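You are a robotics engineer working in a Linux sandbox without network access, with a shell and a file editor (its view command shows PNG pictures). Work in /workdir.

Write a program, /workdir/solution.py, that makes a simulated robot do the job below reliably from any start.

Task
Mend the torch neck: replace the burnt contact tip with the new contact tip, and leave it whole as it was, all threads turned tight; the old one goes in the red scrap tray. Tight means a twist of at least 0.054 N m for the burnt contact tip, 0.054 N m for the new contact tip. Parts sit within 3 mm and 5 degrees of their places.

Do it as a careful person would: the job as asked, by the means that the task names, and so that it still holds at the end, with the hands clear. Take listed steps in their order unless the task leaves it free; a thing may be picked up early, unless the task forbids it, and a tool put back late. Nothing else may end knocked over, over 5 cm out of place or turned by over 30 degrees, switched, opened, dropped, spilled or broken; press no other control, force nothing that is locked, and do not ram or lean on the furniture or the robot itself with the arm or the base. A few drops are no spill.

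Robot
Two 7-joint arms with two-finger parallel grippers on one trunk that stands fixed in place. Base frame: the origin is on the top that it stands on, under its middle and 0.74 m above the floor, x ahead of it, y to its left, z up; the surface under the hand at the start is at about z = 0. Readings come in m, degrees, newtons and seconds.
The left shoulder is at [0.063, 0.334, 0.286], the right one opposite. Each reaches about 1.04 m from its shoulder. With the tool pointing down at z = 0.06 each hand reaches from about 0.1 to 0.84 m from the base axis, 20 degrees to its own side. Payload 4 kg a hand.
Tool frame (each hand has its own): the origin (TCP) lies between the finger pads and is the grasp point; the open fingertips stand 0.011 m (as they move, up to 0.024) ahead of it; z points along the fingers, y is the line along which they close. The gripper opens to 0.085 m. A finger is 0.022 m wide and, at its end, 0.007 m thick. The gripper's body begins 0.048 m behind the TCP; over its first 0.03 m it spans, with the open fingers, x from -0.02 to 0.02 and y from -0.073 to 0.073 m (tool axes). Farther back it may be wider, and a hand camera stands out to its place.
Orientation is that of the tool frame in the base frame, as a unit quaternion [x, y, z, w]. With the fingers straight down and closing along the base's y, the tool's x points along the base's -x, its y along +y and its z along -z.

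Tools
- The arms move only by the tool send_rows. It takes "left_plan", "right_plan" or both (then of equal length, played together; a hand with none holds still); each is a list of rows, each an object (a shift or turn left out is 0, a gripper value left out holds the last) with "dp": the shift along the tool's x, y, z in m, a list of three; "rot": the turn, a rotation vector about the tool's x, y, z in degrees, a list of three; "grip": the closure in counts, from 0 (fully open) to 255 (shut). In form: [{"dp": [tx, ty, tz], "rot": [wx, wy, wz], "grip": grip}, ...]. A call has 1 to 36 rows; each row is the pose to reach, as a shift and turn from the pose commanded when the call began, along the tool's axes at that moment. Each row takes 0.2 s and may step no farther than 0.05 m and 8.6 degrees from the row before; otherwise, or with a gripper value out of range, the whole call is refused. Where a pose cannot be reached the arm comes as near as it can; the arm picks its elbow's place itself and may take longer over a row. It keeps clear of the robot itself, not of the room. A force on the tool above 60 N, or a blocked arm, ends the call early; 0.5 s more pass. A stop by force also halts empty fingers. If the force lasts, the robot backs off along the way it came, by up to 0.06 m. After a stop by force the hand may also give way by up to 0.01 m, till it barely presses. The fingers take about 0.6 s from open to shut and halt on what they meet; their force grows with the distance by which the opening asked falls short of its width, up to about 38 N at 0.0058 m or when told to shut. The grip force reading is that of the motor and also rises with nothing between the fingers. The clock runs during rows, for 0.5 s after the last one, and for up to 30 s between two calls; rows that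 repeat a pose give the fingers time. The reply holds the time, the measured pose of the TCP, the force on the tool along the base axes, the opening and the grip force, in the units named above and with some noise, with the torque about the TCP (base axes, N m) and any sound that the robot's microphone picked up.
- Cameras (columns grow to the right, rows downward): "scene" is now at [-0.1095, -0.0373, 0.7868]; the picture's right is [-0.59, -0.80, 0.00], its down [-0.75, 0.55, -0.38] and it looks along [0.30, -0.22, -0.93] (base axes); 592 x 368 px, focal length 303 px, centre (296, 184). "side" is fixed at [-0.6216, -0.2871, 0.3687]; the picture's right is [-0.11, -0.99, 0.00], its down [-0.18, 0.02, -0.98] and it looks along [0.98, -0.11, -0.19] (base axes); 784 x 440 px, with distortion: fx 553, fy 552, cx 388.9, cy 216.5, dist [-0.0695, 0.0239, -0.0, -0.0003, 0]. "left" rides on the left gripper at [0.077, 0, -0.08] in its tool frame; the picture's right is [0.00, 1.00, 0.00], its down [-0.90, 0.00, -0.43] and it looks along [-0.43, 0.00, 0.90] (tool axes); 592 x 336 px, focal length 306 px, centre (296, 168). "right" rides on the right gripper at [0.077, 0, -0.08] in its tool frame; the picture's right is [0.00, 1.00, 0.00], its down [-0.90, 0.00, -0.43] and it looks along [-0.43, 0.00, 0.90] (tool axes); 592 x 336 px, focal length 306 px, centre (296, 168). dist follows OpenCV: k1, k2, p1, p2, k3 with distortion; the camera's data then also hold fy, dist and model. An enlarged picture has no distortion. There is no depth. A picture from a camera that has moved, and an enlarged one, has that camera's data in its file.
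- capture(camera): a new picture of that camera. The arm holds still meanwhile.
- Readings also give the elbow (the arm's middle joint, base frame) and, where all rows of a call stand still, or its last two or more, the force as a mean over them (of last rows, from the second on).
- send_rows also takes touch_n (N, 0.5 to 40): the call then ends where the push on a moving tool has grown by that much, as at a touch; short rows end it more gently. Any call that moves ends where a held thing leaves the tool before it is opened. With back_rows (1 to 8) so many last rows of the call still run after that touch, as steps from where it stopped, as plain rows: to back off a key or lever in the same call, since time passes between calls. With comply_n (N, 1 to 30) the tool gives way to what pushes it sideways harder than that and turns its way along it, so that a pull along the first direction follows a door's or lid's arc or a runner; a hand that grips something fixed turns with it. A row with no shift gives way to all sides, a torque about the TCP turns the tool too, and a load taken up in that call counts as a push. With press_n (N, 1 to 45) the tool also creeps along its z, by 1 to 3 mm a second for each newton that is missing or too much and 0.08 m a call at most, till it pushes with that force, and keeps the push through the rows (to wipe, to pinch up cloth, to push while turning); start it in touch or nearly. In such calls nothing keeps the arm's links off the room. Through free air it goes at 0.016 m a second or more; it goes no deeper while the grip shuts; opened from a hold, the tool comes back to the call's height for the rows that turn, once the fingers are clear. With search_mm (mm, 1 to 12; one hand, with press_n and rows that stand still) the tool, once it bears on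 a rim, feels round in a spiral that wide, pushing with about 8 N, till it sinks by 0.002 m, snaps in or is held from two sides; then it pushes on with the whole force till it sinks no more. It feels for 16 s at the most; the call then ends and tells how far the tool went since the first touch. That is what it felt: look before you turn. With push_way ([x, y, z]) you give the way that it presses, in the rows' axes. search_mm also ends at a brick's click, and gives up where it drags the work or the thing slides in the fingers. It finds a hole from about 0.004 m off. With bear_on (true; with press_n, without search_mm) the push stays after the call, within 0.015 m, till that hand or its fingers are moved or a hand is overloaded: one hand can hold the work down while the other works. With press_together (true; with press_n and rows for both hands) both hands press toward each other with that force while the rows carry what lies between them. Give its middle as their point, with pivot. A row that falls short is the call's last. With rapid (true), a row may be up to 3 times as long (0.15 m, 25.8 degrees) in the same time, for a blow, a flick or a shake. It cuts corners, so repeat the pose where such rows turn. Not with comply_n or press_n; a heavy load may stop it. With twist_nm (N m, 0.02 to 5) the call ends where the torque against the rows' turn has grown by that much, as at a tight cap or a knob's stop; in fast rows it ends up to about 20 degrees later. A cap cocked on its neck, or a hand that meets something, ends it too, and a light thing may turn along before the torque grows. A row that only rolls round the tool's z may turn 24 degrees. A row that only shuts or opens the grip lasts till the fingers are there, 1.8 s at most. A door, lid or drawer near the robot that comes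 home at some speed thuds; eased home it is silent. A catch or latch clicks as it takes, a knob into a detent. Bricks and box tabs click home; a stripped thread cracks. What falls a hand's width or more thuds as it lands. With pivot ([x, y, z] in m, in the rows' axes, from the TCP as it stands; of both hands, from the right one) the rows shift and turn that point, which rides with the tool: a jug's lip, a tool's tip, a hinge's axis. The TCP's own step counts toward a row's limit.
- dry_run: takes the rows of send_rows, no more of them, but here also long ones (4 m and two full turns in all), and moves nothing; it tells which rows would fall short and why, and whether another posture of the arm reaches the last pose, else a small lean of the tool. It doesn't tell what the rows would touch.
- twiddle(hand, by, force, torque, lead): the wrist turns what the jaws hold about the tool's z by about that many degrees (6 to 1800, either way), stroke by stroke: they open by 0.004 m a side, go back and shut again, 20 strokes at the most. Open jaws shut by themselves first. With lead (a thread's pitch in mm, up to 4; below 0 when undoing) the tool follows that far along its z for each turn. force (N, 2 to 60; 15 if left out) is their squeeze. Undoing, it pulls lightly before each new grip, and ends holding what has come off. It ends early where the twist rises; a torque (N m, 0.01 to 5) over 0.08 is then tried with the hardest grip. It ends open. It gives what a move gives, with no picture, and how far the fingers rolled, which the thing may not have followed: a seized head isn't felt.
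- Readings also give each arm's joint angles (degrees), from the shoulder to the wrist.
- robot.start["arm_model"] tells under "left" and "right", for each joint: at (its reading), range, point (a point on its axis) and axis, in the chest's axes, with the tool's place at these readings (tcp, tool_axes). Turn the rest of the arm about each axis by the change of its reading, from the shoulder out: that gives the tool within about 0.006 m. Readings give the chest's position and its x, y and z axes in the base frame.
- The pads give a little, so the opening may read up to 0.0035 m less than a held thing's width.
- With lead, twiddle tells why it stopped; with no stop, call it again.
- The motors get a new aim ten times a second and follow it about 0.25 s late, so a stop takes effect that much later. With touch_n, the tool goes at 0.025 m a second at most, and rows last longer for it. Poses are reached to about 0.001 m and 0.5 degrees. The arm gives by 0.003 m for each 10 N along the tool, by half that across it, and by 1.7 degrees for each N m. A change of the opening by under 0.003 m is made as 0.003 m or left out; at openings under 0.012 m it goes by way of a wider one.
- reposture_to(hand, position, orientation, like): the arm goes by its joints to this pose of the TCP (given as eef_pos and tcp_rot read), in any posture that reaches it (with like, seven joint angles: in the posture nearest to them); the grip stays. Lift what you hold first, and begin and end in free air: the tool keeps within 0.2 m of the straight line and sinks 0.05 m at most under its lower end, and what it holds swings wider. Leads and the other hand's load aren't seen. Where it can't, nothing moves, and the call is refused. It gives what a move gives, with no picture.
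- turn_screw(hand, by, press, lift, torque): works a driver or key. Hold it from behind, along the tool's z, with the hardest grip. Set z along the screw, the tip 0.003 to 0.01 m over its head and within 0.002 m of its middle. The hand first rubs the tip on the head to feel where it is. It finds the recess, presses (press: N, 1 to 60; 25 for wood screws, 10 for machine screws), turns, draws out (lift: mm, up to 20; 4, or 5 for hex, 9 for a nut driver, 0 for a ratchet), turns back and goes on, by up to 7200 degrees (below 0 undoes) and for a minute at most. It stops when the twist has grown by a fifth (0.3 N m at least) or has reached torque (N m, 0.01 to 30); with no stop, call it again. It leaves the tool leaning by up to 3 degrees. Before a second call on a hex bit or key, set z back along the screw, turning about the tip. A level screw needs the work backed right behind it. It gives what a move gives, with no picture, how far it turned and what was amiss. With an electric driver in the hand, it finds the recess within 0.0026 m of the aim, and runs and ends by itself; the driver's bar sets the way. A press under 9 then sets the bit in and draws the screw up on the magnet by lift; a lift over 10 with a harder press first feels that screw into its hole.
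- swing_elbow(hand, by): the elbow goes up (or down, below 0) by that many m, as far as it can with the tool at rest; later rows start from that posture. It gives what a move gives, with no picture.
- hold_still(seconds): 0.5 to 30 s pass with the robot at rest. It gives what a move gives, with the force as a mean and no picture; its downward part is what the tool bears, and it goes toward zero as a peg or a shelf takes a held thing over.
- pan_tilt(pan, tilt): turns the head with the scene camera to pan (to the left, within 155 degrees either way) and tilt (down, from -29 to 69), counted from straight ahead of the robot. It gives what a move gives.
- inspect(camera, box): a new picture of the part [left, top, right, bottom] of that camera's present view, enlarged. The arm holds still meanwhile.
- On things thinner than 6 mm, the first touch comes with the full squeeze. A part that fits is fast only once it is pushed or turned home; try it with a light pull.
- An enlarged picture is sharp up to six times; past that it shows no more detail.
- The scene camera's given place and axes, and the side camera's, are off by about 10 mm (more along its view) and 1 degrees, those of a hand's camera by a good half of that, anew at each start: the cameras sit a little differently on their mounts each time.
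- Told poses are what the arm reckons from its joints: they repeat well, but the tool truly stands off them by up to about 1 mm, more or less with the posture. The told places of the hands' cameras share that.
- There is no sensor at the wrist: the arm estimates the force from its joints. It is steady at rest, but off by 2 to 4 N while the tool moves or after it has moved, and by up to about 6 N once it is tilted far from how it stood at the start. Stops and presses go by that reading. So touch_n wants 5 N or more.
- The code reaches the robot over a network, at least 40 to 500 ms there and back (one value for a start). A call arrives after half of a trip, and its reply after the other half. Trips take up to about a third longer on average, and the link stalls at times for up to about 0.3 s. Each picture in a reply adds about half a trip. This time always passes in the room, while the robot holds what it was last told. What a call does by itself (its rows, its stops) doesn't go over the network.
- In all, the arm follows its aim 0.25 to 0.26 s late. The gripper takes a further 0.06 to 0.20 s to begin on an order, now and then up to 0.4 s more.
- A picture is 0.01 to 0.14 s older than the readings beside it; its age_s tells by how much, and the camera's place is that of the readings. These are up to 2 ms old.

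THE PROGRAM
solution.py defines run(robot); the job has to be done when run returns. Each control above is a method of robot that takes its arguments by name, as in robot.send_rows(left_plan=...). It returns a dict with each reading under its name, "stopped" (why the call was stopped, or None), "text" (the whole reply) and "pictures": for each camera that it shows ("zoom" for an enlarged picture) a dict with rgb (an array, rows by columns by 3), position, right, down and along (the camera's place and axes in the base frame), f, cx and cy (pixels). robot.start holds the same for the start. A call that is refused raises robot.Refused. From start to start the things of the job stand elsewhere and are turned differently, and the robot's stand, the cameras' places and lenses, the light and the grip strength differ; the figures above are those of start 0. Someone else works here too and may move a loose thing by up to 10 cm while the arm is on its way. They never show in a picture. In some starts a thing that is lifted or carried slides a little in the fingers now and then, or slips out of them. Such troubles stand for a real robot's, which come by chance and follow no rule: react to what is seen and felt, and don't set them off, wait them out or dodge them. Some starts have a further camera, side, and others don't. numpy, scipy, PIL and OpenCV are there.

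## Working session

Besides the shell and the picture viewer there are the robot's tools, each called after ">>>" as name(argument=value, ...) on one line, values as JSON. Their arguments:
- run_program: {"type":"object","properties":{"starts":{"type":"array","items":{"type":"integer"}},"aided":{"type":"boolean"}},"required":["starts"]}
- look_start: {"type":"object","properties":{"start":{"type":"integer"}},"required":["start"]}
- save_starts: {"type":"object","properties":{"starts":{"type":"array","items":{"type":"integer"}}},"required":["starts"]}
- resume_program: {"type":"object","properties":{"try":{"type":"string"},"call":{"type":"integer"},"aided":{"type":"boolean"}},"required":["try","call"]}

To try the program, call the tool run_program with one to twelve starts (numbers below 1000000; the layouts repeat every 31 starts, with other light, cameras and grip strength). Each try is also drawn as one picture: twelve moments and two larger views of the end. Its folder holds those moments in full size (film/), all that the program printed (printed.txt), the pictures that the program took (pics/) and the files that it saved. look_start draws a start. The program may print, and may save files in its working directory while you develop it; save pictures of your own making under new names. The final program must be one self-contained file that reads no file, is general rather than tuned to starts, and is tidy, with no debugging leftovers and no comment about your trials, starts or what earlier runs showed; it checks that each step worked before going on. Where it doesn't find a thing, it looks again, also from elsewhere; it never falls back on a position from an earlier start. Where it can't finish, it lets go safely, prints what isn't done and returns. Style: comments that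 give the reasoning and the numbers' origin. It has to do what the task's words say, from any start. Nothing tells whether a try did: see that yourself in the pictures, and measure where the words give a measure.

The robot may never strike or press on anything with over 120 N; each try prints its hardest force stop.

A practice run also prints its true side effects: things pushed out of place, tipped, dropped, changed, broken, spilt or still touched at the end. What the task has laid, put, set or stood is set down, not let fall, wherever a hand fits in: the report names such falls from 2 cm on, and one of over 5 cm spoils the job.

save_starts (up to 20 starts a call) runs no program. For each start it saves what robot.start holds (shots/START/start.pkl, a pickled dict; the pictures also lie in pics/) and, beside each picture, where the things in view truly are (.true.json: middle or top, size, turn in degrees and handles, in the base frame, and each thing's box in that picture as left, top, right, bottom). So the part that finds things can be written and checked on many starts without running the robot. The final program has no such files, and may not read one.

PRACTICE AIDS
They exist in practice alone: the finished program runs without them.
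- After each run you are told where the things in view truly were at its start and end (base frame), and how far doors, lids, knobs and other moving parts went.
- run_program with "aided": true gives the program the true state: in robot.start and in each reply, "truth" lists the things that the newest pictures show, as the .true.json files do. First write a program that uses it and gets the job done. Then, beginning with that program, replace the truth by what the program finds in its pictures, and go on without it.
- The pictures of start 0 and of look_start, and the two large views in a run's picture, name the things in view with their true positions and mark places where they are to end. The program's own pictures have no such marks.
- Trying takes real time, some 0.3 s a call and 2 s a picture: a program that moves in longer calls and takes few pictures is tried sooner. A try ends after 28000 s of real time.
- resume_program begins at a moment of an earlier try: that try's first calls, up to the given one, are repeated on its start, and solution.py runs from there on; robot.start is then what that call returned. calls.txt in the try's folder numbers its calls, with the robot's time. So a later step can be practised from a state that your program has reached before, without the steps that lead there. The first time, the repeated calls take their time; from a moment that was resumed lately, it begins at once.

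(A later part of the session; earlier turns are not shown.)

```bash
                pose, view = self.sight(part, point)
                if pose is not None:
                    bench.overviews.append(overview)
                    bench.parts[part], self.sightings = pose, [view]
                    return
        raise Setback(f"didn't find the {part.name}")

    def look_again(self, part):
        """Another view of a part from where the hand is. False if it is no longer where it was."""
        pose = self.bench.parts[part]
        view = self.hand.close_up(pose[0], 0.75 * part.length)
        view.screens += self.bench.standing_screens()
        if view.shows(np.vstack(part.outline(pose, any_frame(pose[1])[:, 0])[-1][1])).mean() < 0.3:
            return True
        alone, support = fit_part([view], part, pose, (0.003, 0.003, 0.001), 4)
        if support < 0.45:
            return False
        if np.linalg.norm(alone[0] - pose[0]) > 0.004 or angle_between(alone[1], pose[1]) > 6:
            self.sightings = []
        self.sightings.append(view)
        self.bench.parts[part] = fit_part(self.sightings, part, alone, 0.002, 4, (0.002, 0.001, 0.0006))[0]
        return True

    # ---- taking and setting down

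    def approach(self, part, tcp, tool, opening, length):
        """The roomier way in to a grip: along the fingers, or down within the plane of the pads."""
        down = unit(UP - tool[:, 1] * tool[2, 1])
        hovers = [tcp - length * tool[:, 2], tcp + length * down]
        gaps = [clearance(self.bench.solids(part), hand_skins(opening), np.linspace(tcp, hover, 8)[1:],
                          np.tile(tool, (7, 1, 1)), 0.008).min() for hover in hovers]
        return hovers[int(gaps[1] > gaps[0] + 0.001)]

    def take(self, part, grips):
        """Takes a part with the first grip (tcp, tool, hold) that the arm can reach, and lifts it off."""
        bench, hand = self.bench, self.hand
        upright = bench.parts[part][1][2] > 0.9
        length = 0.08 if upright and part is NOZZLE else 0.045
        hand.set_opening(grips[0][2].opening)
        hover, tool, tcp, hold = hand.go_to_one(
            ((self.approach(part, tcp, tool, hold.opening, length), tool, tcp, hold) for tcp, tool, hold in grips),
            f'take the {part.name}')
        hand.set_opening(hold.opening)

        # Someone may have moved it while the arm was on its way.
        before = bench.parts[part]
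        if not self.look_again(part) or np.linalg.norm(bench.parts[part][0] - before[0]) > 0.006:
            raise Setback(f'the {part.name} is no longer where it was')
        after = bench.parts[part]
        swing = np.eye(3) if upright else turn(UP, bearing(after[1]) - bearing(before[1]))
        back = swing @ (hover - tcp)
        tcp, tool = after[0] + swing @ (tcp - before[0]), swing @ tool
        hand.slide(tcp + back * 0.018 / length, tool) if not upright else hand.slide(tcp + back * 0.7, tool)
        hand.settle(tcp + back * (0.018 / length if not upright else 0.7), tool)
        if hand.feel(tcp, 8) > 0.003 or not hand.grasp(part, hold):
            hand.slide(hover)
            raise Setback(f'missed the {part.name}')
        return back

    def set_down(self, options, purpose):
        """Lowers the held part by feel at the first (tcp, tool) that the arm can reach, and lets go."""
        hand = self.hand
        hover, tool, tcp = hand.go_to_one(((tcp + 0.03 * UP, tool, tcp) for tcp, tool in options), purpose)
        self.lower(tcp, tool)

    def lower(self, tcp, tool):
        hand = self.hand
        hand.slide(tcp + 0.012 * UP, tool)
        if hand.feel(tcp - 0.005 * UP) > 0.014:
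            hand.slide(hand.tcp + 0.03 * UP)
            raise Setback(f'something lies where the {hand.part.name} was to go')
        part = hand.part
        hand.release()
        hand.slide(self.approach(part, hand.tcp, hand.tool, round(hand.width, 3), 0.05 if part is not NOZZLE else 0.075))

    def ranked(self, turns, least=0.003, plenty=0.012):
        """Poses with enough room, the handiest first."""
        turns = [(tcp, tool, self.hand.effort(tcp, tool) - 80 * min(gap, plenty)) for gap, tcp, tool in turns if gap > least]
        return [(tcp, tool) for tcp, tool, _ in sorted(turns, key=lambda option: option[2])]

    def neck_holds(self, part, pose):
        """The slanted holds with which the hand has room to stand this part upright there."""
        solids = self.bench.solids(part)
        return [hold for hold in slanted_holds(part) if best_turns(self.hand.chain, solids, hold, pose)[0][0] > 0.01][:4]

    def lay_out(self, part, holds):
        """Lays the held part on the open bench so that one of these holds can take it."""
        hand = self.hand
        solids = self.bench.solids()

        def options():
            for pose, _ in itertools.islice(staging_poses(hand.chain, self.bench, part, holds, hand.tcp), 0, 600, 3):
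                # The part may roll about its axis, so the hand needn't keep the lean it took it with.
                frames = np.array([turn(pose[1], spin) @ frame(pose[1], UP) for spin in range(-40, 41, 4)])
                tcp, tool = hand.hold.at(pose[0], frames)
                i = np.argmin(np.abs(tool[:, 2, 1]) if hand.hold.width < part.length else tool[:, 2, 2])
                if room(hand.chain, solids, tcp[i, None], tool[i, None], [hand.hold.opening])[0] > 0.008:
                    yield tcp[i], tool[i]
        self.set_down(options(), f'lay out the {part.name}')

    def fetch_lying(self, part, goal):
        """Takes a lying part so that it can be stood upright at the goal; from a tight place, by way of an open one."""
        bench, hand = self.bench, self.hand
        holds = self.neck_holds(part, goal)
        if not holds:
            raise Setback(f'found no room to stand the {part.name} upright')
        for _ in range(3):
            pose, solids = bench.parts[part], bench.solids(part)
            grips = [(gap - 0.001 * rank - 0.03 * abs(tool[2, 1]), tcp, tool, hold) for rank, hold in enumerate(holds)
                     for gap, tcp, tool in best_turns(hand.chain, solids + [BENCH.grown(-0.002)], hold, pose, 0.012) if gap > 0.006]
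            if grips:
                back = self.take(part, [grip[1:] for grip in sorted(grips, key=lambda grip: -grip[0])])
                hand.slide(hand.tcp + 0.7 * back)
                return
            self.lift_out(part)
            self.lay_out(part, holds)
            self.locate(part)
        raise Setback(f"couldn't get the right grip on the {part.name}")

    def lift_out(self, part):
        """Takes a lying part any way that works."""
        bench, hand = self.bench, self.hand
        if bench.gap_at(bench.parts[part][0], part) < 0.05:
            hand.look_at(bench.parts[part][0], 0.2, self.sightings)
            if not self.look_again(part):
                raise Setback(f'the {part.name} is no longer where it was')
        grips = free_grips(hand.chain, [BENCH] + bench.solids(part), part, bench.parts[part])
        if not grips:
            raise Setback(f'found no room to grip the {part.name}')
        grips.sort(key=lambda grip: 0.002 * hand.effort(*grip[1:3]) - grip[0])
        back = self.take(part, [grip[1:] for grip in grips])
        hand.slide(hand.tcp + 0.7 * back)

    def take_upright(self, part):
        hold = top_hold(part)
        pose = self.bench.parts[part][0], UP
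        turns = self.ranked(best_turns(self.hand.chain, self.bench.solids(part), hold, pose))
        if not turns:
            raise Setback(f'found no room to grip the {part.name}')
        self.take(part, [(tcp, tool, hold) for tcp, tool in turns[::2]])

    # ---- the steps

    def nozzle_spots(self):
        """Where the nozzle can stand: near the torch, but clear of all that the hand has yet to do there."""
        bench, hand, hold = self.bench, self.hand, top_hold(NOZZLE)
        goal = NEW_TIP.standing(bench.clamp, TIP_LOOSE)
        holds = self.neck_holds(NEW_TIP, goal)
        spots = bench.open_spots(0.035, NOZZLE)
        worth = -np.linalg.norm(spots[:, :2] - bench.clamp[:2], axis=1)
        busy = [goal[0], bench.parts[NEW_TIP][0]] if NEW_TIP in bench.parts else [goal[0]]
        for (middle, axis), _ in itertools.islice(staging_poses(hand.chain, bench, NEW_TIP, holds, busy[-1]), 1):
            busy += [middle, middle + 0.05 * axis]
        for point in busy:
            worth += 3 * np.minimum(np.linalg.norm(spots[:, :2] - point[:2], axis=1), 0.11)
        for spot in distinct(spots[np.argsort(-worth)], 0.03):
            yield from self.ranked(best_turns(hand.chain, bench.solids(NOZZLE), hold, NOZZLE.standing(spot)), 0.012)[:3:2]

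    def take_off_nozzle(self):
        bench, hand = self.bench, self.hand
        self.sightings = []
        self.take_upright(NOZZLE)
        # It lets go of its seat at about 8 N within the first centimetre, and must then clear the tip.
        hand.slide(hand.tcp + 0.02 * UP, step=0.004)
        hand.slide(hand.tcp + (TIP_SEAT + OLD_TIP.length + 0.012 - NOZZLE_SEAT - 0.02) * UP)
        bench.parts[OLD_TIP] = OLD_TIP.standing(bench.clamp, TIP_SEAT)
        self.set_down(self.nozzle_spots(), 'stand the nozzle on the bench')

    def grip_for_turning(self, part, way):
        """Brings the open jaws round a tip in the neck, with room for strokes of 120 degrees."""
        hand, hold = self.hand, top_hold(part)
        point = self.bench.parts[part][0] + hold.tcp[2] * UP
        hand.set_opening(hold.opening)
        tool = self.start_turn(point + 0.045 * UP, point, 0.022, 130 * way, part)
        return point, tool, hold

    def twiddle(self, **how):
        self.hand.note(self.robot.twiddle(hand=self.hand.side, force=20, **how))
        return self.hand.reply['text']

    def unscrew(self):
        hand = self.hand
        point, tool, hold = self.grip_for_turning(OLD_TIP, 1)
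        hand.settle(point + 0.03 * UP, tool)
        if hand.feel(point, 8) > 0.003:
            raise Setback('the jaws met something on the way to the burnt tip')
        # The thread is 5 mm long, or three and a half turns; five are plenty.
        if 'come off its thread' not in self.twiddle(by=-1800, lead=-PITCH_MM) or not hand.grasp(OLD_TIP, hold):
            hand.slide(point + 0.045 * UP)
            raise Setback("the burnt tip didn't come off")
        hand.slide(hand.tcp + 0.02 * UP, step=0.005)

    def tray_options(self):
        """Tool poses that put the held tip on the tray's floor; the hand leans where the arm needs it to."""
        bench, hand = self.bench, self.hand
        leans = [np.eye(3)] + [turn(level(way), lean) for lean in (12, 24, 36, 48) for way in range(0, 360, 30)]
        tools = np.array([lean @ pointing_down(yaw) for lean in leans for yaw in range(0, 360, 30)])
        body = np.vstack(hand.skins()[-len(hand.part.solids):]) @ tools.transpose(0, 2, 1)
        tcps = bench.tray * [1, 1, 0] - body.mean(1) * [1, 1, 0] + np.outer(TRAY_FLOOR - body[..., 2].min(1), UP)
        gaps = room(hand.chain, bench.solids(), tcps + 0.002 * UP, tools, [hand.hold.opening])
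        return self.ranked(zip(gaps, tcps, tools))[::3]

    def scrap(self):
        bench, hand = self.bench, self.hand
        for _ in range(3):
            if bench.tray is None:
                raise Setback("didn't find the scrap tray")
            expected = bench.tray
            _, tool, tcp = hand.go_to_one(((tcp + 0.06 * UP, tool, tcp) for tcp, tool in self.tray_options()), 'the scrap tray')
            bench.tray = find_tray([hand.overview()])
            if bench.tray is not None and np.linalg.norm(bench.tray[:2] - expected[:2]) < 0.012:
                self.lower(tcp + (bench.tray - expected) * [1, 1, 0], tool)
                return
        raise Setback('the scrap tray keeps moving')

    def measure_hold(self):
        """Where the held part really sits in the fingers."""
        hand = self.hand
        middle, axis = hand.part_pose()
        view = hand.close_up(middle, 0.03)
        (seen_middle, seen_axis), support = fit_part([view], hand.part, (middle, axis), 0.002, 4)
        axes = frame(seen_axis, (hand.tool @ hand.hold.tool.T)[:, 0])
        if support > 0.45:
            hand.hold = Hold((hand.tcp - seen_middle) @ axes, axes.T @ hand.tool, hand.hold.opening, hand.hold.width)
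        return support

    def insert(self):
        bench, hand = self.bench, self.hand
        goal = NEW_TIP.standing(bench.clamp, TIP_LOOSE)
        turns = self.ranked(best_turns(hand.chain, bench.solids(), hand.hold, goal), plenty=0.018)
        _, tool, tcp = hand.go_to_one(((tcp + 0.025 * UP, tool, tcp) for tcp, tool in turns[::2]), 'the neck')
        axes = frame(UP, (tool @ hand.hold.tool.T)[:, 0])
        for height in (0.012, 0.007):
            self.measure_hold()
            tcp, tool = hand.hold.at(goal[0], axes)
            hand.settle(tcp + height * UP, tool)
        self.measure_hold()
        short = hand.feel(tcp - 0.003 * UP)
        hand.close_up(goal[0] - 0.02 * UP, 0.03)
        hand.release()
        hand.close_up(goal[0] - 0.02 * UP, 0.03)
        hand.slide(hand.tcp + 0.04 * UP)

    def tighten(self):
        bench, hand = self.bench, self.hand
        bench.parts[NEW_TIP] = NEW_TIP.standing(bench.clamp, TIP_LOOSE)
        point, tool, hold = self.grip_for_turning(NEW_TIP, -1)
        hand.close_up(bench.parts[NEW_TIP][0], 0.03)
        hand.settle(point + 0.03 * UP, tool)
        if hand.feel(point, 8) > 0.003:
            raise Setback('the jaws met something on the way to the new tip')
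        self.twiddle(by=1800, lead=PITCH_MM, torque=0.1)
        hand.slide(point + 0.045 * UP)
        bench.parts[NEW_TIP] = NEW_TIP.standing(bench.clamp, TIP_SEAT)
        hand.close_up(bench.parts[NEW_TIP][0], 0.03)

    def refit_nozzle(self):
        bench, hand = self.bench, self.hand
        self.sightings = []
        self.take_upright(NOZZLE)
        hand.slide(hand.tcp + 0.02 * UP)
        seat = NOZZLE.standing(bench.clamp, NOZZLE_SEAT)
        above = (TIP_SEAT + NEW_TIP.length + 0.012 - NOZZLE_SEAT) * UP
        turns = self.ranked(best_turns(hand.chain, bench.solids(NEW_TIP), hand.hold, seat))
        _, tool, tcp = hand.go_to_one(((tcp + above, tool, tcp) for tcp, tool in turns[::2]), 'the neck')
        hand.settle(tcp + above, tool)
        hand.close_up(hand.part_pose()[0], 0.05)
        hand.feel(tcp, 8)
        hand.feel(tcp - 0.004 * UP, 20)
        hand.release()
        hand.slide(hand.tcp + 0.08 * UP)
        hand.close_up(seat[0], 0.05)

    def do(self):
        self.survey()
        self.calibrate()
        self.locate(NEW_TIP)
        self.take_off_nozzle()
        self.unscrew()
        self.scrap()
        self.locate(NEW_TIP)
        self.fetch_lying(NEW_TIP, NEW_TIP.standing(self.bench.clamp, TIP_LOOSE))
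        self.insert()
        self.tighten()
        self.refit_nozzle()


def run(robot):
    Job(robot).do()
E
python3 - <<'E'
s=open('/workdir/src/g_bench.py').read()
s=s.replace('''    def map_spots(''','''    def standing_screens(self):
        """The tall things, behind which a part may be hidden."""
        screens = [solid.placed(self.clamp) for solid in CLAMP[1:4]]
        return screens + ([LEAFLET[0].placed(self.leaflet)] if self.leaflet is not None else [])

    def floor_at(self, point):
        """The height of what a part at this point would lie on."""
        bases = ((CLAMP[0], self.clamp), (HOLDER[0], self.holder), (TRAY[0], self.tray))
        return max([solid.centre[2] + solid.half[2] for solid, pose in bases
                    if pose is not None and solid.placed(pose).distance(point * [1, 1, 0]) < 0], default=0.0)

    def map_spots(''')
open('/workdir/src/g_bench.py','w').write(s)
s=open('/workdir/src/h_hand.py').read()
s=s.replace('''    def roll_sense(''','''    def joints_near(self, tcp, tool):
        """About the posture that the arm would have at this pose; the last joint may lie past its stop."""
        hinge = np.cross(self.tool[:, 2], tool[:, 2])
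        unrolled = turn(hinge + 1e-9, angle_between(self.tool[:, 2], tool[:, 2])) @ self.tool
        joints = self.joints[None]
        for share in np.linspace(0, 1, 9)[1:]:
            axes = turn(hinge + 1e-9, share * angle_between(self.tool[:, 2], tool[:, 2])) @ self.tool
            joints = self.chain.follow(joints, (self.tcp + share * (tcp - self.tcp))[None], axes[None], 2, free_roll=True)[0]
        roll = -self.roll_sense() * np.radians(bearing(unrolled.T @ tool[:, 0]))
        return np.append(joints[0, :6], (joints[0, 6] + roll + np.pi) % (2 * np.pi) - np.pi)

    def roll_sense(''')
open('/workdir/src/h_hand.py','w').write(s)
s=open('/workdir/src/e_arm.py').read()
s=s.replace("def follow(self, joints, tcp, tool, steps=3):","def follow(self, joints, tcp, tool, steps=3, free_roll=False):")
s=s.replace('''            joints = np.clip(joints + change, self.limits[:, 0] + 0.06, self.limits[:, 1] - 0.06)''','''            stops = self.limits[:, 1] - 0.06 + 9 * free_roll * (np.arange(7) == 6)
            joints = np.clip(joints + change, np.where(self.limits[:, 0] > 0, self.limits[:, 0] + 0.06, -stops), stops)''')
open('/workdir/src/e_arm.py','w').write(s)
s=open('/workdir/src/b_shapes.py').read()
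s=s.replace("def __init__(self, name, look, sections, width, shank, lying):","def __init__(self, name, look, sections, width, shank, lying, patch=(1.2e-4, 1.2e-3)):")
s=s.replace("self.name, self.look, self.width = name, look, width","self.name, self.look, self.width, self.patch = name, look, width, patch")
open('/workdir/src/b_shapes.py','w').write(s)
E
cat > hooks.py <<'E'


# ======================= dev hooks
import time as _time, traceback as _tb
np.set_printoptions(precision=4, suppress=True, linewidth=220)
class _Spy:
    def __init__(s, robot):
        s.robot, s.start, s.Refused, s.truth, s.n, s.t = robot, robot.start, robot.Refused, {}, 0, 0
        s.truth.update({t['name']: t for t in robot.start.get('truth', [])})
    def __getattr__(s, name):
        def call(**kw):
            r = getattr(s.robot, name)(**kw); s.n += 1; s.t = r.get('time_s', s.t)
            s.truth.update({t['name']: t for t in r.get('truth', [])})
            extra = [l for l in r['text'].split('\n') if not l.startswith(('left_', 'right_', 'chest', 'head', 'time_s', 'left joints allow', 'right joints allow'))]
            opts = {k: v for k, v in kw.items() if not k.endswith('_plan')}
            if name in ('send_rows', 'twiddle', 'swing_elbow', 'reposture_to'):
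                R = Rotation.from_quat(r['left_tcp_rot']).as_matrix(); c = to_course(np.array(r['left_eef_pos']), R)
                print(f"  [{s.n}] {s.t:.0f}s {name}", len(kw.get('left_plan', [])), opts if name != 'reposture_to' else '', c[:3], np.degrees(c[3:]).round(1), 'w', r['left_gripper_width'], 'F', r['left_ft_force'], 'q', np.round(r['left_joint angles']).astype(int), *extra)
            elif name == 'dry_run':
                if 'every row' not in r['text']: print(f"  [{s.n}] dry", *extra)
            elif name in ('capture', 'inspect'): print(f"  [{s.n}] {name}", kw['camera'])
            return r
        return call
_TRUE = {'new contact tip': 'new contact tip', 'burnt contact tip': 'burnt contact tip', 'nozzle': 'torch nozzle'}
def _wrap(cls, name):
    f = getattr(cls, name)
    def g(self, *a, **k):
        t0 = _time.process_time()
        print('>', name, *[x.name for x in a if isinstance(x, Part)])
        r = f(self, *a, **k)
        print('<', name, round(_time.process_time() - t0, 1), r if isinstance(r, (bool, float)) else '')
        return r
    setattr(cls, name, g)
for _n in [n for n in vars(Job) if callable(getattr(Job, n)) and n not in ('__init__', 'arm_solids', 'scene_view', 'pan_toward', 'ranked', 'approach', 'yaw_spans', 'candidates', 'nozzle_spots', 'twiddle')]: _wrap(Job, _n)
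_wrap(Hand, 'go'); _wrap(Hand, 'look_at')
_fit_part = fit_part
def fit_part(views, part, pose, shift, lean, *a):
    r = _fit_part(views, part, pose, shift, lean, *a)
    if lean != 10:
        T = _spy.truth.get(_TRUE[part.name], {})
        print('   fit', part.name, len(views), r[0][0], 'tilt', round(angle_between(r[0][1], UP), 1), 'to', round(bearing(r[0][1])), 'sup', round(r[1], 2), 'moved', ((r[0][0] - pose[0]) * 1e3).round(1), 'TRUE', T.get('centre'), T.get('tilt'))
    return r
_calibrate = calibrate
def calibrate(*a):
    r = _calibrate(*a); print('   cal', r[0][:3] * 1e3, np.degrees(r[0][3:]), r[1], r[2]); return r
_run = run
def run(robot):
    global _spy
    _spy = _Spy(robot)
    try: _run(_spy)
    except Exception: print(_tb.format_exc()[-900:])
    print('END', _spy.t, 's', _spy.n, 'calls; cpu', round(_time.process_time()))
E
cat > mk.sh <<'E'
cat src/*.py > final.py; if [ "$1" = final ]; then cp final.py solution.py; else cat final.py hooks.py $1 > solution.py; fi; python3 -c "import solution"
E
sh mk.sh
```

```text
(no output)
```

>>> run_program(starts=[62,66], aided=true)

```text
start 62: the program ran to its end; ended at 58 s after 45 calls; force stops 0; side effects: tn nozzle is still touched; picture: runs/017_start62/film.png
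truly, at the start (base frame, m): new contact tip middle [0.113, -0.144, 0.008], turned -159.0 degrees; torch nozzle middle [0.025, -0.18, 0.103], turned -45.0 degrees; scrap top [0.205, -0.433, 0.004], turned -39.0 degrees; leaflet middle [0.355, -0.051, 0.133], turned -28.0 degrees; red scrap tray middle [0.205, -0.433, 0.013], turned -39.0 degrees
truly, at the end (base frame, m): new contact tip middle [0.113, -0.144, 0.008], turned -159.0 degrees; torch nozzle middle [0.024, -0.181, 0.188], turned -45.0 degrees; burnt contact tip middle [0.025, -0.18, 0.119], turned -45.0 degrees; scrap top [0.205, -0.433, 0.004], turned -39.0 degrees; red scrap tray middle [0.205, -0.433, 0.013], turned -39.0 degrees; leaflet middle [0.355, -0.051, 0.133], turned -28.0 degrees; star knob middle [-0.194, 0.138, 0.016], turned -45.0 degrees
] 42s send_rows 5 {} [ 0.025  -0.1814  0.1894] [   0.3    0.1 -150. ] w 0.0443 F [-0.1, 1.7, 0.4] q [90 34 -7 82  4 64 53]
< go 0.4 True
> look_again nozzle
  [37] inspect left
   fit nozzle 1 [ 0.0255 -0.1808  0.1029] tilt 1.4 to -122 sup 0.77 moved [ 1.   0.3 -0.1] TRUE [0.025, -0.18, 0.103] 0
   fit nozzle 1 [ 0.0257 -0.1805  0.1028] tilt 1.9 to -123 sup 0.77 moved [ 0.2  0.3 -0.1] TRUE [0.025, -0.18, 0.103] 0
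< look_again 0.0 True
  [38] 44s send_rows 2 {} [ 0.0266 -0.1803  0.1642] [  -0.4    0.2 -150. ] w 0.0443 F [0.1, 1.1, 2.2] q [89 35 -7 86  4 59 53]
  [39] 45s send_rows 1 {} [ 0.0246 -0.1802  0.1638] [  -0.1   -0.1 -150. ] w 0.0443 F [-1.4, 2.5, 2.5] q [90 35 -7 85  5 60 52]
  [40] 46s send_rows 1 {} [ 0.026  -0.1806  0.1644] [   0.2    0.2 -150.1] w 0.0443 F [0.2, 3.3, 1.0] q [89 35 -7 85  4 60 53]
  [41] 47s send_rows 1 {} [ 0.0258 -0.1811  0.1642] [  -0.1   -0.1 -150. ] w 0.0443 F [0.6, 2.8, 0.2] q [90 35 -7 85  5 60 52]
  [42] 53s send_rows 29 {'touch_n': 8} [ 0.0258 -0.1799  0.1074] [   0.1   -0.2 -150. ] w 0.0443 F [0.6, 0.1, 0.8] q [90 39 -6 89  5 52 52]
  [43] 55s send_rows 1 {} [ 0.0259 -0.1802  0.1077] [  -0.1   -0.1 -150. ] w 0.0289 F [0.4, 0.9, 1.1] q [90 39 -6 89  5 52 52]
< take 0.5 
< take_upright 0.5 
  [44] 57s send_rows 6 {} [ 0.0259 -0.1798  0.1281] [  -0.1   -0.1 -150. ] w 0.0289 F [-0.6, 1.6, 0.4] q [90 38 -6 88  5 54 52] heard: pop
  [45] 58s send_rows 4 {} [ 0.0255 -0.1805  0.1962] [  -0.1   -0.1 -150. ] w 0.0289 F [0.7, 1.2, -1.2] q [90 33 -6 83  4 65 53]
> set_down
> neck_holds new contact tip
< neck_holds 0.1 
~~~~~^^^^^^^^^^^^^^^^^^^^^^^^^^^^^^^^^^^^^^^^^^^^^^^^^^^^^^^^^^^^^^^
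  File "solution.py", line 1006, in staging_poses
    gaps = np.max([room(chain, bench.solids(part), *hold.at(middles, frames), [hold.opening], 0.025) for hold in holds], axis=0)
    return _wrapreduction(a, np.maximum, 'max', axis, None, out,
                          keepdims=keepdims, initial=initial, where=where)
    return ufunc.reduce(obj, axis, dtype, out, **passkwargs)
           ~~~~~~~~~~~~^^^^^^^^^^^^^^^^^^^^^^^^^^^^^^^^^^^^^
ValueError: zero-size array to reduction operation maximum which has no identity

END 58.4 s 45 calls; cpu 5

start 66: the program ran to its end; ended at 65 s after 45 calls; force stops 0; side effects: tn nozzle is still touched; picture: runs/017_start66/film.png
truly, at the start (base frame, m): new contact tip middle [0.189, -0.073, 0.008], turned -179.0 degrees; torch nozzle middle [0.11, -0.155, 0.103], turned 90.0 degrees; scrap top [0.047, 0.183, 0.004], turned 89.0 degrees
truly, at the end (base frame, m): new contact tip middle [0.189, -0.073, 0.008], turned -179.0 degrees; torch nozzle middle [0.109, -0.154, 0.192], turned 90.0 degrees; burnt contact tip middle [0.11, -0.155, 0.119], turned 90.0 degrees; scrap top [0.047, 0.183, 0.004], turned 89.0 degrees; leaflet middle [-0.176, -0.068, 0.133], turned 90.0 degrees; star knob middle [0.04, -0.535, 0.016], turned 90.0 degrees; clamp bar middle [0.04, -0.61, 0.007], turned 88.0 degrees; red scrap tray middle [0.047, 0.183, 0.013], turned 89.0 degrees
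[0.2, 1.0, -0.1] q [  99   31   24   89  -13   63 -133]
< go 0.5 True
> look_again nozzle
  [37] inspect left
   fit nozzle 1 [ 0.1084 -0.156   0.103 ] tilt 2.0 to 47 sup 0.97 moved [-1.1 -1.1 -0. ] TRUE [0.11, -0.155, 0.103] 0
   fit nozzle 1 [ 0.1081 -0.1564  0.1029] tilt 2.6 to 47 sup 0.97 moved [-0.3 -0.4 -0.1] TRUE [0.11, -0.155, 0.103] 0
< look_again 0.0 True
  [38] 51s send_rows 2 {} [ 0.1084 -0.156   0.1634] [-0.1  0.1 60.1] w 0.0445 F [0.2, 0.6, 2.1] q [  99   33   23   91  -14   59 -132]
  [39] 52s send_rows 1 {} [ 0.1078 -0.1569  0.1638] [-0.1 -0.1 59.6] w 0.0445 F [-0.2, 0.1, 1.3] q [  99   33   23   91  -14   59 -131]
  [40] 52s send_rows 1 {} [ 0.1081 -0.1569  0.1652] [-0.3 -0.  60.1] w 0.0445 F [-0.2, 0.5, 0.5] q [  99   33   23   91  -14   59 -132]
  [41] 53s send_rows 1 {} [ 0.1077 -0.1554  0.1639] [-0.2  0.  60.1] w 0.0445 F [-1.0, -0.3, 1.2] q [  99   33   23   91  -14   59 -132]
  [42] 60s send_rows 28 {'touch_n': 8} [ 0.1083 -0.1562  0.1077] [-0.1 -0.1 60.1] w 0.0445 F [-1.5, 0.2, 0.9] q [  98   38   21   95  -17   50 -130]
  [43] 61s send_rows 1 {} [ 0.1088 -0.1563  0.1078] [ 0.1  0.3 60.1] w 0.0301 F [-1.4, -0.4, 0.6] q [  97   38   21   95  -17   51 -130]
< take 0.6 
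< take_upright 0.6 
  [44] 63s send_rows 5 {} [ 0.1084 -0.1561  0.1277] [ 0.1  0.3 60.1] w 0.0301 F [-0.4, 0.3, -2.0] q [  98   36   22   94  -16   54 -130] heard: pop
  [45] 65s send_rows 4 {} [ 0.1079 -0.1556  0.1964] [ 0.1  0.2 60.1] w 0.0301 F [0.2, 0.9, -0.6] q [  99   31   23   88  -13   64 -133]
> set_down
> neck_holds new contact tip
< neck_holds 0.1 
~~~~~^^^^^^^^^^^^^^^^^^^^^^^^^^^^^^^^^^^^^^^^^^^^^^^^^^^^^^^^^^^^^^^
  File "solution.py", line 1006, in staging_poses
    gaps = np.max([room(chain, bench.solids(part), *hold.at(middles, frames), [hold.opening], 0.025) for hold in holds], axis=0)
    return _wrapreduction(a, np.maximum, 'max', axis, None, out,
                          keepdims=keepdims, initial=initial, where=where)
    return ufunc.reduce(obj, axis, dtype, out, **passkwargs)
           ~~~~~~~~~~~~^^^^^^^^^^^^^^^^^^^^^^^^^^^^^^^^^^^^^
ValueError: zero-size array to reduction operation maximum which has no identity

END 64.7 s 45 calls; cpu 5
```

```bash
cd /workdir && ls && wc -l src/*.py hooks.py
```

```text
cal.pkl
crop.py
dev.py
ds.py
exp.py
final.py
hooks.py
last.py
lib0.py
mk.sh
mont.py
pics
runs
shots
solution.py
src
start0
t.py
t10.py
t11.py
t2.py
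t3.py
t4.py
t5.py
t6.py
t7.py
t8.py
t9.py
tab.py
things.pkl
tips.pkl
v
vis.py
    9 src/0_head.py
  125 src/a_geom.py
  118 src/b_shapes.py
  251 src/c_view.py
  132 src/d_find.py
  181 src/e_arm.py
  109 src/f_hold.py
   88 src/g_bench.py
  202 src/h_hand.py
  455 src/i_job.py
   52 hooks.py
 1722 total
```

```bash
cd /workdir && cat src/0_head.py src/a_geom.py src/b_shapes.py
```

```text
import copy
import dataclasses
import functools
import itertools

import cv2
import numpy as np
from scipy.ndimage import distance_transform_edt, map_coordinates
from scipy.spatial.transform import Rotation

UP = np.array([0.0, 0.0, 1.0])


# ---------------------------------------------------------------- geometry

def unit(v):
    v = np.asarray(v, float)
    return v / np.linalg.norm(v)


def turn(axis, degrees):
    return Rotation.from_rotvec(unit(axis) * np.radians(degrees)).as_matrix()


def level(degrees):
    """The level unit vector with this bearing."""
    return np.array([np.cos(np.radians(degrees)), np.sin(np.radians(degrees)), 0.0])


def bearing(v):
    return np.degrees(np.arctan2(v[1], v[0]))


def angle_between(a, b):
    return np.degrees(np.arccos(np.clip(unit(a) @ unit(b), -1, 1)))


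def frame(z, x):
    """Axes with this z, and with x as near to the given one as can be."""
    z = unit(z)
    x = unit(x - (x @ z) * z)
    return np.column_stack([x, np.cross(z, x), z])


def pointing_down(yaw):
    """Tool axes with the fingers straight down and the hand camera at this bearing."""
    return frame(-UP, level(yaw))


def any_frame(z):
    return frame(z, np.eye(3)[np.argmin(np.abs(z))])


def box(x0, x1, y0, y1, z0, z1):
    return np.array([[x, y, z] for x in (x0, x1) for y in (y0, y1) for z in (z0, z1)], float)


def ring(radius, height, x=0.0, y=0.0, n=32):
    t = np.arange(n) * 2 * np.pi / n
    return np.column_stack([x + radius * np.cos(t), y + radius * np.sin(t), np.full(n, height)])


def lathe(sections):
    """Convex pieces of a turned part, from rows of (height, radius, height, radius)."""
    return [np.vstack([ring(r0, h0), ring(r1, h1)]) for h0, r0, h1, r1 in sections]


def place(points, pose):
    """Points of a thing that stands on the bench at pose = (x, y, yaw)."""
    return points @ turn(UP, pose[2]).T + [pose[0], pose[1], 0.0]


class Solid:
    """A box whose upright edges may be rounded; rounded all the way it is a cylinder."""

    def __init__(self, centre, half, axes=np.eye(3), rounding=0.0):
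        self.centre, self.half = np.array(centre, float), np.array(half, float)
        self.axes, self.rounding = axes, rounding

    @staticmethod
    def spanning(x0, x1, y0, y1, z0, z1):
        low, high = np.array([x0, y0, z0]), np.array([x1, y1, z1])
        return Solid((low + high) / 2, np.abs(high - low) / 2)

    @staticmethod
    def rod(start, end, radius):
        span = np.subtract(end, start)
        return Solid(np.add(start, end) / 2, [radius, radius, np.linalg.norm(span) / 2], any_frame(span), radius)

    def moved(self, shift, axes):
        return Solid(shift + axes @ self.centre, self.half, axes @ self.axes, self.rounding)

    def placed(self, pose):
        return self.moved(np.array([pose[0], pose[1], 0.0]), turn(UP, pose[2]))

    def grown(self, by):
        return Solid(self.centre, self.half + by, self.axes, self.rounding + by * (self.rounding > 0))

    def distance(self, points, overhead=1.0):
        """Signed distance of points; a gap over the top counts `overhead` times."""
        local = (points - self.centre) @ self.axes
        x = np.abs(local[..., 0]) - (self.half[0] - self.rounding)
        y = np.abs(local[..., 1]) - (self.half[1] - self.rounding)
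        side = np.hypot(np.maximum(x, 0), np.maximum(y, 0)) + np.minimum(np.maximum(x, y), 0) - self.rounding
        end = np.abs(local[..., 2]) - self.half[2]
        if self.axes[2, 2] > 0.999:
            end = np.where(local[..., 2] > 0, end * overhead, end)
        return np.hypot(np.maximum(side, 0), np.maximum(end, 0)) + np.minimum(np.maximum(side, end), 0)

    def blocks(self, points, eye):
        """Whether the line of sight from the eye to each point passes through it. Round counts as eight-sided."""
        faces = self.axes @ np.array([[1, 0, 0, 0.707, 0.707], [0, 1, 0, 0.707, -0.707], [0, 0, 1, 0, 0]])
        half = np.append(self.half, [0.707 * (self.half[:2].sum() - 2 * self.rounding) + self.rounding] * 2)
        start, ways = (eye - self.centre) @ faces, (points - eye) @ faces + 1e-12
        first, second = (-half - start) / ways, (half - start) / ways
        enter, leave = np.minimum(first, second).max(-1), np.maximum(first, second).min(-1)
        return (enter < leave) & (enter < 1) & (leave > 0)

    def skin(self, step):
        """Points on the surface, about `step` apart."""
        grids = [np.linspace(-h, h, int(np.ceil(2 * h / step)) + 1) for h in self.half]
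        points = np.stack(np.meshgrid(*grids), -1).reshape(-1, 3)
        points = points[(np.abs(points) > self.half - 1e-9).any(1)]
        if self.rounding:
            flat = points[:, :2]
            flat *= np.minimum(1, self.rounding / (np.linalg.norm(flat, axis=1, keepdims=True) + 1e-9))
        return self.centre + points @ self.axes.T


def hidden(points, eye, solids):
    covered = np.zeros(points.shape[:-1], bool)
    for solid in solids:
        covered |= solid.blocks(points, eye)
    return covered


# ---------------------------------------------------------------- the robot's shape

CAMERA_PLACE = np.array([0.077, 0.0, -0.0805])
CAMERA_PITCH = 25.5
CAMERA_AXES = turn([0, 1, 0], -CAMERA_PITCH) @ turn(UP, 90)
FULL_OPENING = 0.085
PAD_HALF_WIDTH, PAD_LENGTH = 0.011, 0.0375


def fingertip_lead(opening):
    """How far the fingertips stand ahead of the TCP: they swing on 57 mm links, 11 mm open, 24.5 shut."""
    return np.sqrt(0.057 ** 2 - (opening / 2 - 0.0057) ** 2) - 0.0325


def finger_solids(opening):
    tip, inner = fingertip_lead(opening), opening / 2
    link_end = -0.063 - 0.022 * (opening / FULL_OPENING) ** 2
    solids = []
    for side in (1, -1):
        def part(half_x, y0, y1, z0, z1):
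            return Solid.spanning(-half_x, half_x, side * y0, side * y1, z0, z1)
        solids += [part(PAD_HALF_WIDTH, inner, inner + 0.007, tip - PAD_LENGTH, tip),
                   part(0.009, inner, inner + 0.0125, tip - 0.042, tip - 0.0065),
                   part(0.0135, inner, inner + 0.031, tip - 0.060, tip - 0.040),
                   part(0.0195, inner - 0.004, inner + 0.011, -0.048, tip - 0.040),
                   part(0.0135, 0.03, max(0.064, inner + 0.031), link_end - 0.006, tip - 0.058)]
    return solids


HAND_BODY = [Solid.spanning(-0.02, 0.02, -0.043, 0.043, -0.10, -0.048),      # palm
             Solid.rod([0, 0, -0.098], [0, 0, -0.14], 0.039),                # motor housing
             Solid.spanning(-0.055, -0.03, -0.016, 0.016, -0.12, -0.081),    # cable box
             Solid.spanning(0.03, 0.098, -0.016, 0.016, -0.116, -0.077),     # hand camera on its strut
             Solid.spanning(0.0, 0.077, -0.047, 0.047, -0.165, -0.137),      # the wrist's own camera module
             Solid.rod([0, 0, -0.14], [0, 0, -0.29], 0.046)]                 # wrist
WRIST_SETBACK = 0.31
WORKING_RANGE = 0.85    # from the base axis, with the tool pointing down

# The stand carries the head on a pole, whose foot has a plate that juts out ahead.
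POLE = [Solid.rod([0, 0, 0], [0, 0, 0.09], 0.052),
        Solid.spanning(-0.095, 0.077, -0.034, 0.034, 0.085, 0.112),
        Solid.rod([0, 0, 0.11], [-0.075, 0, 0.46], 0.024)]
HEAD = [Solid.rod([-0.075, 0, 0.46], [-0.14, 0, 0.76], 0.03), Solid([-0.14, 0, 0.82], [0.1, 0.1, 0.08], rounding=0.1)]


# ---------------------------------------------------------------- the things of the job
# Sizes (m) were measured in calibrated close-ups. Where things stand is found anew each time.

PLATE = (0.0593, 0.0391, 0.010)     # half length, half width and thickness of the clamp's base plate
SCREWS = [(x, y) for x in (-0.048, 0.048) for y in (-0.028, 0.028)]
CLAMP = [Solid.spanning(-0.06, 0.06, -0.04, 0.04, -0.01, PLATE[2]),
         Solid.spanning(-0.028, 0.028, -0.022, 0.022, 0.0, 0.049),      # the teal block
         Solid.spanning(-0.034, 0.034, -0.007, 0.007, 0.021, 0.036),    # the side bolt, on either end
         Solid.rod([0, 0, 0.045], [0, 0, 0.064], 0.015),
         *[Solid.rod([x, y, 0], [x, y, 0.0127], 0.0052) for x, y in SCREWS]]
NOZZLE_SEAT = 0.064                 # height of the nozzle's lower end when it is home
NECK_TOP = 0.106
NECK = [Solid.rod([0, 0, NOZZLE_SEAT], [0, 0, 0.102], 0.0115), Solid.rod([0, 0, 0.1], [0, 0, NECK_TOP], 0.008)]
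TIP_SEAT = 0.098                    # height of a tip's lower end when it is tight
TIP_LOOSE = 0.103                   # and when it only stands in the bore, on its first thread
PITCH_MM = 1.5

HOLDER = [Solid.spanning(-0.025, 0.025, -0.025, 0.025, -0.01, 0.016),
          Solid.spanning(-0.047, 0.047, -0.0115, 0.0115, -0.01, 0.0045)]

TRAY_HALF, TRAY_HEIGHT, TRAY_FLOOR = (0.06, 0.045), 0.026, 0.004
TRAY = [Solid.spanning(-0.06, 0.06, -0.045, 0.045, -0.01, TRAY_FLOOR),
        *[Solid.spanning(-0.06, 0.06, s * 0.040, s * 0.045, 0, TRAY_HEIGHT) for s in (1, -1)],
        *[Solid.spanning(s * 0.055, s * 0.06, -0.045, 0.045, 0, TRAY_HEIGHT) for s in (1, -1)]]

# The leaflet is a board that leans back at 60 degrees on a prop. Its origin is its lower edge's middle.
BOARD_HALF, BOARD_LENGTH, BOARD_AXES = 0.21, 0.305, turn([1, 0, 0], 60)
LEAFLET = [Solid.spanning(-BOARD_HALF, BOARD_HALF, -0.002, BOARD_LENGTH, -0.04, 0).moved(np.zeros(3), BOARD_AXES),
           Solid.spanning(-BOARD_HALF, BOARD_HALF, 0.09, 0.195, 0, 0.15)]
BENCH = Solid.spanning(-2, 2, -2, 2, -1, 0)


class Part:
    """A turned part. Its frame has the origin at mid length, and z toward the end that is up when fitted."""

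    def __init__(self, name, look, sections, width, shank, lying, patch=(1.2e-4, 1.2e-3)):
        self.name, self.look, self.width, self.patch = name, look, width, patch
        self.length = sections[-1][2]
        self.cylinders = [(h0 - self.length / 2, h1 - self.length / 2, r0) for h0, r0, h1, r1 in sections if r0 == r1]
        self.shank = np.array(shank) - self.length / 2      # the stretch that the pads may take
        self.lying_height, self.lying_slope = lying
        self.groups = [(look, [piece - [0, 0, self.length / 2] for piece in lathe(sections)])]
        self.solids = [Solid.rod([0, 0, h0 - self.length / 2], [0, 0, h1 - self.length / 2], max(r0, r1))
                       for h0, r0, h1, r1 in sections]

    def lying(self, point, heading, floor=0.0):
        """Its pose (middle, axis) at rest on its side."""
        slope = np.radians(self.lying_slope)
        return (np.array([point[0], point[1], floor + self.lying_height]),
                np.cos(slope) * level(heading) + np.sin(slope) * UP)

    def standing(self, point, floor=0.0):
        return np.array([point[0], point[1], floor + self.length / 2]), UP

    def outline(self, pose, across):
        axes = frame(pose[1], across)
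        return [(look, [pose[0] + piece @ axes.T for piece in pieces]) for look, pieces in self.groups]

    def solids_at(self, pose):
        return [solid.moved(pose[0], any_frame(pose[1])) for solid in self.solids]


# Pilot, thread, collar, shank and nose. On its side a tip rests on collar and shank, 8 degrees nose down.
TIP_SECTIONS = [(0, 0.00395, 0.0026, 0.00395), (0.0026, 0.0047, 0.0079, 0.0047), (0.0079, 0.00925, 0.0107, 0.00925),
                (0.0107, 0.00612, 0.034, 0.00612), (0.034, 0.00612, 0.042, 0.0034)]
NEW_TIP = Part('new contact tip', 'copper', TIP_SECTIONS, 0.0123, (0.0107, 0.034), (0.0079, -7.7))
OLD_TIP = Part('burnt contact tip', 'burnt', TIP_SECTIONS, 0.0123, (0.0107, 0.034), (0.0079, -7.7))
NOZZLE = Part('nozzle', 'steel', [(0, 0.015, 0.054, 0.015), (0.054, 0.015, 0.078, 0.0101)],
              0.030, (0.018, 0.054), (0.015, 0.0))
NOZZLE_MOUTH = np.vstack([ring(0.0101, 0.039), ring(0.0113, 0.033)])
NOZZLE.groups = [(None, []), ('dim', [NOZZLE_MOUTH])]
```

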